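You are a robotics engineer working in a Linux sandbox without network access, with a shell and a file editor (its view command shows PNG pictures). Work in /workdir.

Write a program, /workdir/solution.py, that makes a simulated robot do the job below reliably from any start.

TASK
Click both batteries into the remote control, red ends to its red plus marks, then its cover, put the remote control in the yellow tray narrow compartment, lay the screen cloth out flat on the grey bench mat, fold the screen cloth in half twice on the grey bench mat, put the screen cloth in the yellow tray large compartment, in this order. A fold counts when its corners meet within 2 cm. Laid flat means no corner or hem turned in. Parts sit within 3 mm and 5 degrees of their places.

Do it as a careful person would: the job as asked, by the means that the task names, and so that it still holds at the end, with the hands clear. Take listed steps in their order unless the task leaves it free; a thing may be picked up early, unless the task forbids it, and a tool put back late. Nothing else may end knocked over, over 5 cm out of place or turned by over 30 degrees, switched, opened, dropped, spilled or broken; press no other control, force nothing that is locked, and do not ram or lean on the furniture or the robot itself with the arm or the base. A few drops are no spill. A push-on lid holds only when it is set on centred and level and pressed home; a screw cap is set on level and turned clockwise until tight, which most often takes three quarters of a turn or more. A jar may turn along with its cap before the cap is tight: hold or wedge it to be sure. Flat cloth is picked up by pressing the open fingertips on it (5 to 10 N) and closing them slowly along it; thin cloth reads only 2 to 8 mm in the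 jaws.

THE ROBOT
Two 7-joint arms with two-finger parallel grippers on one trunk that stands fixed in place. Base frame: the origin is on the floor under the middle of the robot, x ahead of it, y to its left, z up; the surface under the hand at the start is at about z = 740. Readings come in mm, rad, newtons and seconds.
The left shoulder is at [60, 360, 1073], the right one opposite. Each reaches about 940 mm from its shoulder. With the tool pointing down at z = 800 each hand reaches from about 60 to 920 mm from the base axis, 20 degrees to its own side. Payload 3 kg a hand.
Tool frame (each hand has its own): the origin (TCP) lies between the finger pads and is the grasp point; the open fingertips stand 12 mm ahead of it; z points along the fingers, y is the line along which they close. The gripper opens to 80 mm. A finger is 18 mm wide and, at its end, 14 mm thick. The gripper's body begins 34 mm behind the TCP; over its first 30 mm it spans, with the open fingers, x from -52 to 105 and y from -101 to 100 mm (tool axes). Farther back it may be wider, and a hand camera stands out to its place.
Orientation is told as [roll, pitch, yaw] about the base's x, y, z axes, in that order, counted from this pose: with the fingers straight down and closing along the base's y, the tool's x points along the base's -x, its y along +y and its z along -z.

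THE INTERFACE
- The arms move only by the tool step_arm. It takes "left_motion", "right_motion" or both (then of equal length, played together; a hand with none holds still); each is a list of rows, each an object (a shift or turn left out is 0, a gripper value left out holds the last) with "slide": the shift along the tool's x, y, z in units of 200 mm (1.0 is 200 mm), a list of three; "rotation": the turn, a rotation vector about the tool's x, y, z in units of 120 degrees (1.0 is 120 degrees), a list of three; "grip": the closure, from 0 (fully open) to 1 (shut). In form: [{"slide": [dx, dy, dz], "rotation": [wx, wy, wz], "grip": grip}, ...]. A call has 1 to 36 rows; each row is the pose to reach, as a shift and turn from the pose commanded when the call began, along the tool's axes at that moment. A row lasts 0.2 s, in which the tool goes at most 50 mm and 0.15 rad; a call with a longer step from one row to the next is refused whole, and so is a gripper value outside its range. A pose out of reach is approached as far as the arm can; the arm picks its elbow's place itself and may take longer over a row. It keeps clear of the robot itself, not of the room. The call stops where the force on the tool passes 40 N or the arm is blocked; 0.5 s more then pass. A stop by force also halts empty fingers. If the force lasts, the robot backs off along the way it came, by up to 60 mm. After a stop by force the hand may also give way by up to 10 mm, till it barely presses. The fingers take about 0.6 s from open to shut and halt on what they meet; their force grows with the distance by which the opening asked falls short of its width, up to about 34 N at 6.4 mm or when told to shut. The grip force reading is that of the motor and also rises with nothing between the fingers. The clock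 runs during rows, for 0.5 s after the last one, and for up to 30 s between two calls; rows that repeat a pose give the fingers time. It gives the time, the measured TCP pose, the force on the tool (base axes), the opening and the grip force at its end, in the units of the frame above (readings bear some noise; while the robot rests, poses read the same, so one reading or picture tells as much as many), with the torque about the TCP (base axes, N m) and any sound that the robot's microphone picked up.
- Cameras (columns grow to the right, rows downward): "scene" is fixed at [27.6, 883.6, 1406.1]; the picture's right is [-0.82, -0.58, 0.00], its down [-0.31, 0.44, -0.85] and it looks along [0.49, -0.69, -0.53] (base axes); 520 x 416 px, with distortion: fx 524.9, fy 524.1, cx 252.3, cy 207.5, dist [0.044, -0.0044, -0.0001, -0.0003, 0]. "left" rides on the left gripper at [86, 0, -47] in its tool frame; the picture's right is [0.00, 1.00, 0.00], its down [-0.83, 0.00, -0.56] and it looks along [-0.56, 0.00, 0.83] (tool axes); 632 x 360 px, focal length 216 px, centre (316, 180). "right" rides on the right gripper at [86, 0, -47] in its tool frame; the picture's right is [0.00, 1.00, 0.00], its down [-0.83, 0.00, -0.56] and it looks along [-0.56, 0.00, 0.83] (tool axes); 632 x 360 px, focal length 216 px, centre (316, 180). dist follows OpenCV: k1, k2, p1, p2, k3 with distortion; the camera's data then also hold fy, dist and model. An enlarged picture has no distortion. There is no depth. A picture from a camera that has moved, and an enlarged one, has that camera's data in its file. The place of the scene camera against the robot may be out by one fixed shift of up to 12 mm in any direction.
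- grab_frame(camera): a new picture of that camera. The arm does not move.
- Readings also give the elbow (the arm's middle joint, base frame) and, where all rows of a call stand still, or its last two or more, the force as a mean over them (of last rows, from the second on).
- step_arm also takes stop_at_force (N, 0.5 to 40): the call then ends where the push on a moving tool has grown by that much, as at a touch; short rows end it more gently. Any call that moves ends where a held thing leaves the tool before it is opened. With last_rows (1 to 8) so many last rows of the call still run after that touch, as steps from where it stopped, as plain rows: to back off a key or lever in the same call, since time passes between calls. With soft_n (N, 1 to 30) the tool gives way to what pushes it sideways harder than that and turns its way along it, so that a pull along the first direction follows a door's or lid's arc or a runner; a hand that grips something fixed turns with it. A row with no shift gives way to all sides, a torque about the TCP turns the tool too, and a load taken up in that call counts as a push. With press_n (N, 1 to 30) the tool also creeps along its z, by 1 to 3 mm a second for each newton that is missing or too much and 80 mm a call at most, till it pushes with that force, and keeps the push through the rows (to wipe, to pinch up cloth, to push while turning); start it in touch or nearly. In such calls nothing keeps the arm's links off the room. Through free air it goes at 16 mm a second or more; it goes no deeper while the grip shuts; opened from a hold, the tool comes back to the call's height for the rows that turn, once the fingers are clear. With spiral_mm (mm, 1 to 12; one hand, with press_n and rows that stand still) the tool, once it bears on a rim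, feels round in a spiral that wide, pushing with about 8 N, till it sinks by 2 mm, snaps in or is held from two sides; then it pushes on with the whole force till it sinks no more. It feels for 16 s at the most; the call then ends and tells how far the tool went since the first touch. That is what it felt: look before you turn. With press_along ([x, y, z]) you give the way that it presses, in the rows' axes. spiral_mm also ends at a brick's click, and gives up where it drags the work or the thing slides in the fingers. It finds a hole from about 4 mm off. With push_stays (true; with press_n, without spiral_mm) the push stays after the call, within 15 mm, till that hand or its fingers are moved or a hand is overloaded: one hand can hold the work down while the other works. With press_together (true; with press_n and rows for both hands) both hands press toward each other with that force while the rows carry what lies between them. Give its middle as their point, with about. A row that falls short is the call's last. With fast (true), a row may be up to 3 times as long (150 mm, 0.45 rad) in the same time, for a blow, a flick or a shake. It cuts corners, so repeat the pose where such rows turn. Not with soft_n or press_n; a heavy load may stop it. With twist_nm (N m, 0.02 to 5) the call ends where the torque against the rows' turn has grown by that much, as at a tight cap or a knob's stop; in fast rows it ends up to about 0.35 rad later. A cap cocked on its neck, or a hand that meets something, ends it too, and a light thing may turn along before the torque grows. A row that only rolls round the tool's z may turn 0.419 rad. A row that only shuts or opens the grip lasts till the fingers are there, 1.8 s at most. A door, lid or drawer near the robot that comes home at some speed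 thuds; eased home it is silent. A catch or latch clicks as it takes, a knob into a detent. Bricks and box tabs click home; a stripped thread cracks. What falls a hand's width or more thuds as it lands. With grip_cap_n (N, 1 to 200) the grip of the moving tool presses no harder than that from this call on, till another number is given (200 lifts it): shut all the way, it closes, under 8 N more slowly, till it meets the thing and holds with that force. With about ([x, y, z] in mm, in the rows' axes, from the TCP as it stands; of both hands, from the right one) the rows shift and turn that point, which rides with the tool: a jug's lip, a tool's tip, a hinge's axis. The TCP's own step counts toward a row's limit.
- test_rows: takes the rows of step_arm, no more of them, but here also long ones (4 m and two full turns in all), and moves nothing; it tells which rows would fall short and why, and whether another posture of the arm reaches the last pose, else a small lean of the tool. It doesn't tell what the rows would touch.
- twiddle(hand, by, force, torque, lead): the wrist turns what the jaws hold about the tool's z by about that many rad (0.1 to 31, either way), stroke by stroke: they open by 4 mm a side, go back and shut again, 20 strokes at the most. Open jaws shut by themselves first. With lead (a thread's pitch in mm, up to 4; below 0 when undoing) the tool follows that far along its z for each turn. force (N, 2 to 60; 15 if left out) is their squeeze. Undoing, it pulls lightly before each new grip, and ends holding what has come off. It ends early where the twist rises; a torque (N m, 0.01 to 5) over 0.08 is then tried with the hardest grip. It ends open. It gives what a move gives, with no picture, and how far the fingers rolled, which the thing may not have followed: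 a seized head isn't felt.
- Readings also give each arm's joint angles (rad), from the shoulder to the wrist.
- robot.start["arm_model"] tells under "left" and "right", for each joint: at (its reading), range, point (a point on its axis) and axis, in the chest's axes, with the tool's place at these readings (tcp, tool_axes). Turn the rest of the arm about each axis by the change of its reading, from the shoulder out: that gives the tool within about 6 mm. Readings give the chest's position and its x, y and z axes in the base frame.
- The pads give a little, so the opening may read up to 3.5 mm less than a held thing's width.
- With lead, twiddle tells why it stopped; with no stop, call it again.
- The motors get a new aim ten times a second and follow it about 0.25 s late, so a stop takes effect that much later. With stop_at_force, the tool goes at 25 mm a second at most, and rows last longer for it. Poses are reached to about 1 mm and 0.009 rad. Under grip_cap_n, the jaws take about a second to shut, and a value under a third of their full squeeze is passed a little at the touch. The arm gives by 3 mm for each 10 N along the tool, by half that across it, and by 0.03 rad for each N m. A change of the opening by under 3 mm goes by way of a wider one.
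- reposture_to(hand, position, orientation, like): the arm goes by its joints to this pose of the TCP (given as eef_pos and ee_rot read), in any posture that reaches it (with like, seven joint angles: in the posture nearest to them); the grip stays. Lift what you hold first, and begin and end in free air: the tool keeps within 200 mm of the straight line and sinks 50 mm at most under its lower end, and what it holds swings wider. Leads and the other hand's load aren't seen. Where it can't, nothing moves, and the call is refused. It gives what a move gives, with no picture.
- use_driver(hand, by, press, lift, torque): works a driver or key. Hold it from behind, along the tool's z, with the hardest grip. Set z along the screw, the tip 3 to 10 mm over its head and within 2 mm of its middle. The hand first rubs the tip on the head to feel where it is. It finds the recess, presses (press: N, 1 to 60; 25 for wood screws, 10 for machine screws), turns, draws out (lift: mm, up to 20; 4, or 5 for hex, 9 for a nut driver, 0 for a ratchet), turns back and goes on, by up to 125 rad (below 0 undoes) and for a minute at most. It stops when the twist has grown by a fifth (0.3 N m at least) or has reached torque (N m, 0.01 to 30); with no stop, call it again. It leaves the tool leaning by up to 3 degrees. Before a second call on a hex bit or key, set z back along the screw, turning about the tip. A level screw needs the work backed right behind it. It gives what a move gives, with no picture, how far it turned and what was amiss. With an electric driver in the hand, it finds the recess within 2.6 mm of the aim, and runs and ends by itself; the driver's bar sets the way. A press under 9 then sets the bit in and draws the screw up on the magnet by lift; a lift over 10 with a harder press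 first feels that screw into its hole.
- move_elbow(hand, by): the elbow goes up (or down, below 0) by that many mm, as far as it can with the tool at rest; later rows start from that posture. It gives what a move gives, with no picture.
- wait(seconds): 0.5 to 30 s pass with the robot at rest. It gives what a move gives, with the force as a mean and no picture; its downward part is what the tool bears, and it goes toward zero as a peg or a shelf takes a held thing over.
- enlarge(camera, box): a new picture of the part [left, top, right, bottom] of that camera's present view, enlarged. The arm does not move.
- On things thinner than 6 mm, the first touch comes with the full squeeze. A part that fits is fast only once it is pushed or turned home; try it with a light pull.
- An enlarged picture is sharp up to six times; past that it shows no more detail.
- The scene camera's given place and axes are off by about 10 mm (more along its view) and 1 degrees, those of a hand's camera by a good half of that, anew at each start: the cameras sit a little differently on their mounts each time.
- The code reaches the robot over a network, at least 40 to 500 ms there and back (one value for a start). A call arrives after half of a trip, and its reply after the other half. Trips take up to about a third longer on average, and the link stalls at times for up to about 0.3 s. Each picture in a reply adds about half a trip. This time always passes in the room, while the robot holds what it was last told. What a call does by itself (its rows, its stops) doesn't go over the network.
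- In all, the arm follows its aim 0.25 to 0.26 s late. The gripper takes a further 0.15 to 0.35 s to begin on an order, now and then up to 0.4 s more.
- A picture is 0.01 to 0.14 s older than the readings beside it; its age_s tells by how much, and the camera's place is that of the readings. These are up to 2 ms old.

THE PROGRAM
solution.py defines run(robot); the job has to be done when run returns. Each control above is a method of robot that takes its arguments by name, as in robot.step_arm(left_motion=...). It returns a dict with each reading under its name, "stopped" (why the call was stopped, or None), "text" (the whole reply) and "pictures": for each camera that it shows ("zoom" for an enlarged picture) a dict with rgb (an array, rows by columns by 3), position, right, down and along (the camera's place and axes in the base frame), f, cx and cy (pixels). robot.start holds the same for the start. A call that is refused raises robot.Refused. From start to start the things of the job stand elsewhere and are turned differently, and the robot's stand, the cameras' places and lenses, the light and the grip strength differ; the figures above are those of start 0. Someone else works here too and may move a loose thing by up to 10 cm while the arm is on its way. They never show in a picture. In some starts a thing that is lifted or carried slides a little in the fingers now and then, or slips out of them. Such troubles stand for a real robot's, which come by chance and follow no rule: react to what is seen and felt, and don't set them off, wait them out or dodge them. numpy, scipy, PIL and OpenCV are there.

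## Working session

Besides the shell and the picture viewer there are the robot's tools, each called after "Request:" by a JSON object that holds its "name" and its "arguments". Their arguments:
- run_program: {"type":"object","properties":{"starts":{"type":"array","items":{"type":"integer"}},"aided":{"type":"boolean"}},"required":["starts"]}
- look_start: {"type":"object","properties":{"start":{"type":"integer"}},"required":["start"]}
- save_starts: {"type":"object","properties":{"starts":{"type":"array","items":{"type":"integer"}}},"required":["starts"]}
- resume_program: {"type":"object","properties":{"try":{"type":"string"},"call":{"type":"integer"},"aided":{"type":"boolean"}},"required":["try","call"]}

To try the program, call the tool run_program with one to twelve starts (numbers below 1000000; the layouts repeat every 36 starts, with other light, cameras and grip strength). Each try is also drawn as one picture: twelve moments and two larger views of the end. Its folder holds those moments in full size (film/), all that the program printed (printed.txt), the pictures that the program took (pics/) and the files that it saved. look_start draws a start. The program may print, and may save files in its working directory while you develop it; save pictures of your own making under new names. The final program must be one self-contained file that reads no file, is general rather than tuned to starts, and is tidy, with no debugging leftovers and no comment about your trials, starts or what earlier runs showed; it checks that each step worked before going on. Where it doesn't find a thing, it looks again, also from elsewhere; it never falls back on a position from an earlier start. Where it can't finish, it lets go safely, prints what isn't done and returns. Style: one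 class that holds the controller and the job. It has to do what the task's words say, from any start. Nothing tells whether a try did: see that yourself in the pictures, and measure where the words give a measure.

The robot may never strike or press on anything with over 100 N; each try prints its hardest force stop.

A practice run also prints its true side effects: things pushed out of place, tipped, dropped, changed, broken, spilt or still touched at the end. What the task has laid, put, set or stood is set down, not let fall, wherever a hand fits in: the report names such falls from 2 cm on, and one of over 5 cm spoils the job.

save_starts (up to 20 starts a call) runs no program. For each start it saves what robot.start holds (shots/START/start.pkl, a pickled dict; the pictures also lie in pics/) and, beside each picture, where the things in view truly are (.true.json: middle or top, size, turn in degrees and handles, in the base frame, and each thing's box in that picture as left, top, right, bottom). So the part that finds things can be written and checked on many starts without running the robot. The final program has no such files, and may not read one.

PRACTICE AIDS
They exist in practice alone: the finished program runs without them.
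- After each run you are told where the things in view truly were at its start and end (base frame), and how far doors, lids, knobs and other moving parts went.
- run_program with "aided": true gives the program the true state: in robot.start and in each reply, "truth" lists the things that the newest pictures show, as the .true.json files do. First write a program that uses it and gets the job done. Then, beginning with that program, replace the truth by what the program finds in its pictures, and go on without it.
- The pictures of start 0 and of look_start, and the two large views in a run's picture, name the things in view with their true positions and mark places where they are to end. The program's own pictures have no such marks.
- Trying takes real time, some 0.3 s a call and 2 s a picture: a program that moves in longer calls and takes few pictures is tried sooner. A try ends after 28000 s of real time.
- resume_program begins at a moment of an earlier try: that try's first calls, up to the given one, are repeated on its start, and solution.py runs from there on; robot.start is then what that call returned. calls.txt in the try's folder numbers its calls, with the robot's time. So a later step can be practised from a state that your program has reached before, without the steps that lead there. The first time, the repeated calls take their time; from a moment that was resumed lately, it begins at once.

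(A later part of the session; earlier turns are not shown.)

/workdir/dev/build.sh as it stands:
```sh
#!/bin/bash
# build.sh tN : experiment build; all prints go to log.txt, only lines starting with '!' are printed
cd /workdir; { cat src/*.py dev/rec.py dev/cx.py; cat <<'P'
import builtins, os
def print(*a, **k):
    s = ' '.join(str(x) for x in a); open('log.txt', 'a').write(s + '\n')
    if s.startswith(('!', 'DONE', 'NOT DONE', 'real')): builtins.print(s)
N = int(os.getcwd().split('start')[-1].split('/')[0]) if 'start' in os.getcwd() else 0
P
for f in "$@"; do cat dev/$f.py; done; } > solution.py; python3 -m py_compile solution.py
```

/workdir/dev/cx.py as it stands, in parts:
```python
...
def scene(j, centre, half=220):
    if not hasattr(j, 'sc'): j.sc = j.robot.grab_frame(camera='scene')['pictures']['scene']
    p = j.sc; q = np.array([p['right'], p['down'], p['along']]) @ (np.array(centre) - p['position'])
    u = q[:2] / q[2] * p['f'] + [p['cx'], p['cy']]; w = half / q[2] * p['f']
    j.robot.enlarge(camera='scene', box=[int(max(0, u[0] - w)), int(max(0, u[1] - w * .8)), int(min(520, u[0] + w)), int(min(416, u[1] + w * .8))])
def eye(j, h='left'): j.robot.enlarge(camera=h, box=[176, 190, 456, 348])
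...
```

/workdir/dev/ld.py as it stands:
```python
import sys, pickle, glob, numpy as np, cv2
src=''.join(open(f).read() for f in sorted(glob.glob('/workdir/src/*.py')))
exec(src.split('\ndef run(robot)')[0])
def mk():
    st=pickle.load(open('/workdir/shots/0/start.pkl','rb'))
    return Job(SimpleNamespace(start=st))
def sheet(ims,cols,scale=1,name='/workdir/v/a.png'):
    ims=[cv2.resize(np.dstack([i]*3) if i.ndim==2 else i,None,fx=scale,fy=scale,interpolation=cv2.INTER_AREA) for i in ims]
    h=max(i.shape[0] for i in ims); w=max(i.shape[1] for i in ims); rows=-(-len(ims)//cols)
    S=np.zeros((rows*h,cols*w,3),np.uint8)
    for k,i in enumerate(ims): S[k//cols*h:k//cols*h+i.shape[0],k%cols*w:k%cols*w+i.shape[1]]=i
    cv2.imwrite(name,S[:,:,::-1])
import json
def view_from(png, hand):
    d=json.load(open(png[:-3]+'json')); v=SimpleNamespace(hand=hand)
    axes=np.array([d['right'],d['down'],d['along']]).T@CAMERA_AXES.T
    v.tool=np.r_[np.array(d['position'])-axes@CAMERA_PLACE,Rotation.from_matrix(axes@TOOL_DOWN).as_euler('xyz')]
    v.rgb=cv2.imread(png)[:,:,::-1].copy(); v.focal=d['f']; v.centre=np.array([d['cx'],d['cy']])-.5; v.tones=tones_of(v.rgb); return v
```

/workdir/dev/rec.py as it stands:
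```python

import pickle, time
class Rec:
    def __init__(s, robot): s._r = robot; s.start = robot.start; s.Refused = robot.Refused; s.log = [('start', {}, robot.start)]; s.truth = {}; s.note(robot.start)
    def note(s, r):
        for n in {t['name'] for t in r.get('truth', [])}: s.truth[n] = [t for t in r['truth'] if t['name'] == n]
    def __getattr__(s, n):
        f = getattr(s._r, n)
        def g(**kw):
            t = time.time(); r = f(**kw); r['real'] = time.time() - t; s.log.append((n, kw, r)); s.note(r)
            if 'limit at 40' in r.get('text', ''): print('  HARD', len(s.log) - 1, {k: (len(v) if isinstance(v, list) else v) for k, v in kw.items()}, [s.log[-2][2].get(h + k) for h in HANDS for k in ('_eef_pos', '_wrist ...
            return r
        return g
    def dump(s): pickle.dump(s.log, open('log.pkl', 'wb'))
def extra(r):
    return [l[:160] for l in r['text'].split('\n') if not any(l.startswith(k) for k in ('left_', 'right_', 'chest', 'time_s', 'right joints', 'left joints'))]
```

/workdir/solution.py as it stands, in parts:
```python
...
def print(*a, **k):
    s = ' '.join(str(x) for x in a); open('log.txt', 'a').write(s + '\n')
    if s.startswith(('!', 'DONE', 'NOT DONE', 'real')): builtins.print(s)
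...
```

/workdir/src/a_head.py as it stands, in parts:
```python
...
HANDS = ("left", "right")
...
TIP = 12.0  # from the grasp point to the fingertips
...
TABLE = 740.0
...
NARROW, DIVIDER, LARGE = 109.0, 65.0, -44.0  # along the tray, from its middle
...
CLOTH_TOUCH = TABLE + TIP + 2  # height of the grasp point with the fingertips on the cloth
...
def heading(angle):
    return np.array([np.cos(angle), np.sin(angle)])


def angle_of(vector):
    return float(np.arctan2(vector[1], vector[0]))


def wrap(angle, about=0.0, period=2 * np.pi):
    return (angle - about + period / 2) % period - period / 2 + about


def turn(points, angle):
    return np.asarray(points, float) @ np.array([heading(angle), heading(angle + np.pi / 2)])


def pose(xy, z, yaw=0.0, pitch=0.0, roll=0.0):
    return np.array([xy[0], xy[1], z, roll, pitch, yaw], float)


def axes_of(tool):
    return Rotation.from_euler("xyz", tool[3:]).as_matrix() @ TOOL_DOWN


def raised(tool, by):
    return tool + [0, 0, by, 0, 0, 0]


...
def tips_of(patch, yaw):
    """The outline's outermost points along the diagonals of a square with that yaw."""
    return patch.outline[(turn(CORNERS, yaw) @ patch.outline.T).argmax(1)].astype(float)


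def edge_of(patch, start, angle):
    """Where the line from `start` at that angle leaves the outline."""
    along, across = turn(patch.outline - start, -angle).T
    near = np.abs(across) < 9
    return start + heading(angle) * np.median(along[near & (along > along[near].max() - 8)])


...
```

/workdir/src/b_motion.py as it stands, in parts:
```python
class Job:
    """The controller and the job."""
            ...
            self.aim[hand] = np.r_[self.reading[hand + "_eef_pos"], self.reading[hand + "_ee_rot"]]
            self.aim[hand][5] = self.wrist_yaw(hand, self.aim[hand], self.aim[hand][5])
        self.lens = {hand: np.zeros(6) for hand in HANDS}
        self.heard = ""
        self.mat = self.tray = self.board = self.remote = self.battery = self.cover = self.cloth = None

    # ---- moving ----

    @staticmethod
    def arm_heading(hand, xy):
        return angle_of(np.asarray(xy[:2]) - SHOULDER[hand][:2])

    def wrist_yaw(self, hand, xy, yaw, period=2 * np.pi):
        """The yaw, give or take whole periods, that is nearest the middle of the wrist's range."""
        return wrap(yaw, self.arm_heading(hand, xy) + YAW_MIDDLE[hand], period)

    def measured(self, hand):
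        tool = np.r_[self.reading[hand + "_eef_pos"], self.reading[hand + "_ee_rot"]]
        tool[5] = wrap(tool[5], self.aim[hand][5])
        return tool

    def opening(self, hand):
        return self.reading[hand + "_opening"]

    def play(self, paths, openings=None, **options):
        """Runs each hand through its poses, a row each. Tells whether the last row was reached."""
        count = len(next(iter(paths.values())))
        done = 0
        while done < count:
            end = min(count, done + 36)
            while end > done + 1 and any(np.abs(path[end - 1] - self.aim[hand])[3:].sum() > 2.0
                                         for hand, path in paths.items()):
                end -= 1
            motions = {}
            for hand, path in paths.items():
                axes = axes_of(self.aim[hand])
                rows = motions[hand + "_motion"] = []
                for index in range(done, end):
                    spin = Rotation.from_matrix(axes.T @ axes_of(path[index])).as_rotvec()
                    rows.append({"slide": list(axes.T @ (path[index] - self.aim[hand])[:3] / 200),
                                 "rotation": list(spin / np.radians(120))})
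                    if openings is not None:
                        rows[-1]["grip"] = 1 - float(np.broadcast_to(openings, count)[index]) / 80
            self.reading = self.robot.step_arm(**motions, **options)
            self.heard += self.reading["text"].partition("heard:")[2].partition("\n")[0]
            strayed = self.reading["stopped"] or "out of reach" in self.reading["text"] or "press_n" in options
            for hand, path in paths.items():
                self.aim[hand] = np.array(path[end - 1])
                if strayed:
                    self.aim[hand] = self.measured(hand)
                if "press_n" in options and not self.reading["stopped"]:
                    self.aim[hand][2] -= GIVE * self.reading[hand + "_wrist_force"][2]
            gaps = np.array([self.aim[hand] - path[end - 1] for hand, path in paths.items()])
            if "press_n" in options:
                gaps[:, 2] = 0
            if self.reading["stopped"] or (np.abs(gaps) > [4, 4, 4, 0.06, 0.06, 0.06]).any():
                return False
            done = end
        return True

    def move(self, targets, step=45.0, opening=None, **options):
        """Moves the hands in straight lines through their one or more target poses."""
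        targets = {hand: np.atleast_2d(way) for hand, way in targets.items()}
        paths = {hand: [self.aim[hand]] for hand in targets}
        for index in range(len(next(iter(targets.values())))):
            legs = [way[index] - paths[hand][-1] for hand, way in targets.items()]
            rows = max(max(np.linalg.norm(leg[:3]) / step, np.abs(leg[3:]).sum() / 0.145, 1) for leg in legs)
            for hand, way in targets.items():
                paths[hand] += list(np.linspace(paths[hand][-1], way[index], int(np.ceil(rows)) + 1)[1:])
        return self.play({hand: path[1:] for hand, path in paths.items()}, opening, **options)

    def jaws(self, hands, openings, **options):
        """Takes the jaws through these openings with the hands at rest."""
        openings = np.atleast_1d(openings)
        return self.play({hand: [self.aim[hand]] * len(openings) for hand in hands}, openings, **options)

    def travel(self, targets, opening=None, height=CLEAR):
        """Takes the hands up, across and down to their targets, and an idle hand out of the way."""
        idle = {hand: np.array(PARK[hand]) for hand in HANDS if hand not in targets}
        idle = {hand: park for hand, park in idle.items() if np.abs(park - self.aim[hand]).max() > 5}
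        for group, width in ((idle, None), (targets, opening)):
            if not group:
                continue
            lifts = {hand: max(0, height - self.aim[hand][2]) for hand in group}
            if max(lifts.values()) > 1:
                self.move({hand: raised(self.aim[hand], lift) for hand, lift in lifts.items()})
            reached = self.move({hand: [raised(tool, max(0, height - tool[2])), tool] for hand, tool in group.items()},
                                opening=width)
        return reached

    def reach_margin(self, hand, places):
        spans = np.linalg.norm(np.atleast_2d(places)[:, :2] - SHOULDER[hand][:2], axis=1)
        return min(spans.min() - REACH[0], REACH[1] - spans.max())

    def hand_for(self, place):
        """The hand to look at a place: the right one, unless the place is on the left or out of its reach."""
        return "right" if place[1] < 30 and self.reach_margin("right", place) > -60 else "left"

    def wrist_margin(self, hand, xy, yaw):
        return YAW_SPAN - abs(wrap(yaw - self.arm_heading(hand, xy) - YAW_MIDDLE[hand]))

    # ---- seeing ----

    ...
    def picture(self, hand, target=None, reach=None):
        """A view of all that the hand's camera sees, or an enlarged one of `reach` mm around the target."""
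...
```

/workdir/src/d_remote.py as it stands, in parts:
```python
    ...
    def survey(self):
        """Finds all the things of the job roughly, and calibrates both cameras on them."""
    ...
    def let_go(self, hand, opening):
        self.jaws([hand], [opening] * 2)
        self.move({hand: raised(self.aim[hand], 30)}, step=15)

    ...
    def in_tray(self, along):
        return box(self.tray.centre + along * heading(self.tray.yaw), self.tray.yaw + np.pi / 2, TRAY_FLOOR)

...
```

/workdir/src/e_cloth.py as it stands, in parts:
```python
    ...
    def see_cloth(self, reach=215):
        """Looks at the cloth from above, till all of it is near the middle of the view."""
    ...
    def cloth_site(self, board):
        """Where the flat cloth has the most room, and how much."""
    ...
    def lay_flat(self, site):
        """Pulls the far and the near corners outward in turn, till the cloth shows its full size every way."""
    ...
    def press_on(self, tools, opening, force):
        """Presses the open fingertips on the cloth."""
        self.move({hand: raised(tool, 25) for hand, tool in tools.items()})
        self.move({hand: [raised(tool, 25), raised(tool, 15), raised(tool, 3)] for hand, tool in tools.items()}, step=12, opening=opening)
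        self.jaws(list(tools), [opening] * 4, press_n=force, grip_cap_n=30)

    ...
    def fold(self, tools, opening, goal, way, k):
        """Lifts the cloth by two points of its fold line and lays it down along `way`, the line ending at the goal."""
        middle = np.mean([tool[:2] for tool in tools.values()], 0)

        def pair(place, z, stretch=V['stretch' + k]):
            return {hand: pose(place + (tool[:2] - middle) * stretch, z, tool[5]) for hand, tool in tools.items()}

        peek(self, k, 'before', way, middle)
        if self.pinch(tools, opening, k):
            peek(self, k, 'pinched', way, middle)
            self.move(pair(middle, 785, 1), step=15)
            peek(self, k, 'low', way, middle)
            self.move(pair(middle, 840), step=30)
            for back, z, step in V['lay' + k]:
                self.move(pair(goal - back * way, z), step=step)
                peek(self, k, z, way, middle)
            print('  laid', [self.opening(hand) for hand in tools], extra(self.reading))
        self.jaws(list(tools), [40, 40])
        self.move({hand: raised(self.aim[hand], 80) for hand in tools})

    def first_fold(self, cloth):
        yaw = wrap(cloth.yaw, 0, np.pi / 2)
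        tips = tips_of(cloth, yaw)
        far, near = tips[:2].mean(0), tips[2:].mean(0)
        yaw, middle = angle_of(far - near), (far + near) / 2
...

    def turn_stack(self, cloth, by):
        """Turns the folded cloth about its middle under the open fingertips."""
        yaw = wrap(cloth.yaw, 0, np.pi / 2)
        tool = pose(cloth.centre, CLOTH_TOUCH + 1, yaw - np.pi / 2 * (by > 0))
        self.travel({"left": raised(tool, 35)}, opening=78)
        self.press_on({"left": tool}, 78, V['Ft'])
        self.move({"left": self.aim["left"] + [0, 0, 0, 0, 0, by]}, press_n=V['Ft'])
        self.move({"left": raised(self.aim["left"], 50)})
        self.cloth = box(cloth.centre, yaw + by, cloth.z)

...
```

```bash
cd /workdir && python3 - <<'E'
s=open('src/e_cloth.py').read()
a=s.index('    def turn_stack')
s=s[:a]+'''    @staticmethod
    def pinning(place, toward, opening, z, tilt, side):
        """The pose with one fingertip at the place and the other out from it at that angle, `tilt` rad higher.

        `side` tells which of the fingers is the first: 1 for the one on the tool's -y side, else -1.
        """
        tool = pose(place, z, toward - side * np.pi / 2, 0, side * tilt)
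        tool[:3] -= axes_of(tool) @ [0, -side * opening / 2, TIP] + [0, 0, TIP]
        return tool

    def turn_over(self, cloth):
        tips = tips_of(cloth, wrap(cloth.yaw, 0, np.pi))
        yaw = angle_of(tips[1] - tips[3])
        along, across = heading(yaw), heading(yaw + np.pi / 2)
        K = corners(self)[:, :2]
        W, sides = V['Wc'], {"left": 1, "right": -1}
        edge = {"right": K[1] + 16 * across - along,
                "left": edge_of(cloth, tips[0] - 38 * along - 30 * across, yaw + np.pi / 2) + 30 * along - 4 * across}
        openings = np.r_[np.linspace(W, 11, 9), 5]
        paths = {hand: [self.pinning(edge[hand] + (1.5 - W) * along, yaw, width, CLOTH_TOUCH + 1,
                                     -1.3 * (hand == "right") / (max(width, 30) + 14), side) for width in openings] for hand, side in sides.items()}
        self.travel({hand: raised(path[0], 35) for hand, path in paths.items()}, opening=W)
        self.press_on({hand: path[0] for hand, path in paths.items()}, W, 10)
        self.play({hand: [raised(tool, self.aim[hand][2] - path[0][2]) for tool in path[:-1]] for hand, path in paths.items()},
                  np.r_[openings[1:-1], openings[-2]], press_n=10)
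        self.play({hand: [np.r_[path[-1][:2], self.aim[hand][2:]]] * 10 for hand, path in paths.items()}, 0, press_n=3)
        peek(self, 'c', 'pinched', -along, cloth.centre)
        start = {hand: self.aim[hand].copy() for hand in HANDS}
        K = corners(self)[:, :2]
        span = (start["right"][:2] - (K[0] + K[3]) / 2) @ along - (W + V['short'])
        self.move({hand: [pose(tool[:2] - span * (1 - np.cos(swing)) / 2 * along, 764 + 100 * np.sin(swing), tool[5])
                          for swing in np.linspace(0, np.pi, 22)[1:]] for hand, tool in start.items()})
        peek(self, 'c', 'over', -along, cloth.centre)
        pins = {"left": self.aim["left"][:2] + 40 * along - 22 * across, "right": self.aim["right"][:2] + 40 * along}
        self.jaws(HANDS, [15, 30, 30])
        self.move({hand: raised(self.aim[hand], 45) for hand in HANDS}, step=12)
        openings = np.linspace(0, 78, 22)
        paths = {hand: [self.pinning(pins[hand], yaw + np.pi, width, CLOTH_TOUCH + 3, 0.07, -side) for width in openings] for hand, side in sides.items()}
        for hand in HANDS:
            paths[hand] = [np.r_[tool[:5], wrap(tool[5], start[hand][5])] for tool in paths[hand]]
        self.move({hand: raised(path[0], 50) for hand, path in paths.items()}, opening=0)
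        self.press_on({hand: path[0] for hand, path in paths.items()}, 0, 4)
        self.play({hand: [raised(tool, self.aim[hand][2] - path[0][2]) for tool in path[1:]] for hand, path in paths.items()}, openings[1:], press_n=4)
        self.move({hand: raised(self.aim[hand], 60) for hand in HANDS}, step=12)

    def straddle(self, cloth, lead):
        """Stands the open fingers on the mat either side of the corner that lies at that angle; gives how far from its tip."""
        out, aside = turn(cloth.outline - cloth.centre, -lead).T
        depth = next(depth for depth in range(V['deep'], 0, -1) if np.ptp(aside[out > out.max() - depth]) < 71)
        span = aside[out > out.max() - depth]
        place = cloth.centre + turn([out.max() - depth + 9, (span.min() + span.max()) / 2], lead)
        tool = pose(place, TABLE + TIP, self.wrist_yaw("left", place, lead, np.pi))
        self.travel({"left": raised(tool, 35)}, opening=78)
        self.press_on({"left": tool}, 78, V['F3'])
        return depth - 9

    def square_up(self, cloth, lead):
        self.straddle(cloth, lead)
        self.jaws(["left"], [70, 62, 54, 46, 38, 30, 22, V['sq'], V['sq']], press_n=V['F3'])
        peek(self, '3', 'pinched', heading(lead), cloth.centre)
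        self.jaws(["left"], [40, 60, 78])
        self.move({"left": raised(self.aim["left"], 50)})

    def stow_cloth(self, cloth, lead):
        hand, goal = "left", self.in_tray(LARGE)
        depth = self.straddle(cloth, lead)
        self.jaws([hand], np.arange(70, 8, -8), press_n=V['F3'])
        self.jaws([hand], [0] * 8, press_n=V['F3'])
        peek(self, '3', 'pinched', heading(lead), cloth.centre)
        grip = self.aim[hand].copy()
        ends = [goal.yaw + np.pi / 4 + quarter * np.pi / 2 for quarter in range(4)]
        def merit(end):
            places = goal.centre + np.outer([-125, 95], heading(end))
            return min(self.reach_margin(hand, places), 40, *(200 * self.wrist_margin(hand, place, grip[5] + end - lead) - 20 for place in places)) - abs(wrap(end - lead))
        end = max(ends, key=merit)
        yaw = self.wrist_yaw(hand, goal.centre, grip[5] + end - lead)
        rest = goal.centre + (116 - depth) * heading(end)
        print('  stow', depth, np.degrees([lead, end]).round(), round(merit(end)))
        self.move({hand: [pose(grip[:2] - back * heading(lead), z, grip[5]) for back, z in ((0, 780), (60, 880), (130, 960), (130, 1000))]}, step=20)
        peek(self, '3', 'hang', heading(lead), cloth.centre)
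        self.move({hand: pose(rest - V['back3'] * heading(end), 1000, yaw)}, step=20)
        for back, z in ((V['back3'], 955), (0.67 * V['back3'], 900), (0, 763)):
            self.move({hand: pose(rest - back * heading(end), z, yaw)}, step=18)
            peek(self, '3', z, heading(end), goal.centre)
        self.jaws([hand], [16, 28, 40, 44])
        self.let_go(hand, 44)
'''
s=s.replace('''            peek(self, k, 'low', way, middle)
''','''            peek(self, k, 'low', way, middle)
            if k == '2' and V['regrasp']:
                inward = self.aim["left"][:2] - self.aim["right"][:2]
                tools["right"] = tools["right"] + np.r_[22 * inward / np.linalg.norm(inward), 0, 0, 0, 0]
                self.move({hand: np.r_[self.aim[hand][:2], 765 if hand == "left" else 757, self.aim[hand][3:]] for hand in HANDS}, step=10)
                self.jaws(["right"], [20, 40, 56])
                self.move({"right": [raised(self.aim["right"], 30), raised(tools["right"], 33), raised(tools["right"], 4)]}, step=12)
                eye(self, 'right')
                self.jaws(["right"], [46, 36, 26, 16, 8, 0, 0, 0, 0, 0])
                eye(self, 'right')
                self.move(pair(middle, 785, 1), step=15)
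                peek(self, k, 'low', way, middle)
''')
open('src/e_cloth.py','w').write(s)
E
cat > dev/k1.py <<'E'
L0 = [(175, 930, 30), (175, 900, 30), (115, 865, 20), (0, 762, 20)]
V = dict(flat=0.93, span=300, over=10, slack=15, lay1=L0, lay2=L0, bias1=0, inset=18, W1=50, F1=10, F2=8, F3=2, step=8, bias2=6, biash=4.5, spine=2, W2=50, stretch1=1, stretch2=1,
         regrasp=0, conv=0, Wc=44, short=14, deep=40, sq=16, back3=205)
V.update([dict(), dict(regrasp=1), dict(conv=1), dict(F3=5), dict(regrasp=1, F3=5), dict(conv=1, F3=5)][N // 36 % 6])
E
cat > dev/kk.py <<'E'
def corners(j): return np.array(j.robot.truth['screen cloth'][0]['own_corners'])
fmt = lambda L: ' '.join('(%d %d)' % tuple(d) for d in np.round(L))
def gaps(j, tag):
    K = corners(j)[:, :2]; yaw = wrap(j.cloth.yaw, 0, np.pi / 2)
    if tag == 'strip': L = turn(K - K[0], -yaw); print('!', tag, fmt([L[3], L[2] - L[1]]))
    elif tag != 'flat':
        yaw = wrap(j.cloth.yaw + np.pi / 4, angle_of(K.mean(0) - j.cloth.centre), np.pi / 2)
        print('!', tag, fmt(turn(K[[0, 3, 2, 1]] - K.mean(0), -yaw)), 'max', round(max(np.linalg.norm(a - b) for a in K for b in K)), 'adj', round(np.linalg.norm(K - np.roll(K, 1, 0), axis=1).max()))
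    views[tag] = (j.cloth, K, j.lens)
views = {}
def peek(j, k, tag, way, middle):
    if k == '1' or tag in ('before', 930, 865, 955) or (k, tag) in (('2', 900), ('2', 'pinched'), ('2', 762)): return
    if tag == 'low': views[k + 'low'] = [j.picture(h) for h in HANDS]
    elif tag in ('pinched', 'over'): eye(j, 'right' if k == 'c' else 'left')
    else: scene(j, np.r_[middle, 870 if tag == 'hang' else 790], 190)
    K = corners(j); D = turn((K[[0, 3, 2, 1]] - K.mean(0))[:, :2], -angle_of(way))
    print('  c' + k, tag, fmt(D), K[[0, 3, 2, 1], 2] - 740 if tag in ('hang', 'over') else '', [j.opening(h) for h in HANDS])
def run(robot):
    t0 = time.time(); robot = Rec(robot); j = Job(robot)
    try:
        j.survey(); room, site = j.cloth_site(j.board); print(' site', round(room), site.centre.round(), round(np.degrees(site.yaw)))
        c = j.lay_flat(site); gaps(j, 'flat')
        j.first_fold(c); c = j.see_cloth(); gaps(j, 'strip'); print('  call', len(robot.log) - 1); yaw = wrap(c.yaw, 0, np.pi)
        (j.turn_over if V['conv'] else j.second_fold)(c); c = j.see_cloth(140); gaps(j, 'quarter'); print('  call', len(robot.log) - 1)
        lead = lambda c: wrap(c.yaw + np.pi / 4, yaw - (0.75 if V['conv'] else 0.25) * np.pi, np.pi / 2)
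        j.square_up(c, lead(c)); c = j.see_cloth(140); gaps(j, 'squared'); print('  call', len(robot.log) - 1)
        j.stow_cloth(c, lead(c)); j.cloth = j.in_tray(LARGE); c = j.see_cloth(140); gaps(j, 'tray'); print('DONE', turn(c.centre - j.in_tray(LARGE).centre, -j.tray.yaw).round(), round(np.degrees(wrap(c.yaw - j.tray.yaw, 0, np.pi / 2))), round(time.time() - t0))
    except Unfinished as e: print('NOT DONE', e)
    pickle.dump(views, open('views.pkl', 'wb'))
E
dev/build.sh k1 kk; python3 - <<'E'
exec(open('/workdir/dev/ld.py').read())
for side in (1,-1):
  for tilt in (0.1,):
    t=Job.pinning(np.array([500,0.]),0.0,40,755,tilt,side); A=axes_of(t)
    print(side,t.round(2),(t[:3]+A@[0,-side*20,12]).round(1),(t[:3]+A@[0,side*20,12]).round(1))
L=[6,16,27,35,3,11,17,19,24,25,31,6]
print([1296+36*(i//2)+L[i] for i in range(12)])
E
```

```text
1 [ 5.1870e+02  0.0000e+00  7.5694e+02  1.0000e-01  0.0000e+00 -1.5700e+00] [500.   0. 743.] [539.8   0.  747. ]
-1 [ 5.1870e+02 -0.0000e+00  7.5694e+02 -1.0000e-01  0.0000e+00  1.5700e+00] [500.   0. 743.] [539.8  -0.  747. ]
[1302, 1312, 1359, 1367, 1371, 1379, 1421, 1423, 1464, 1465, 1507, 1482]
```

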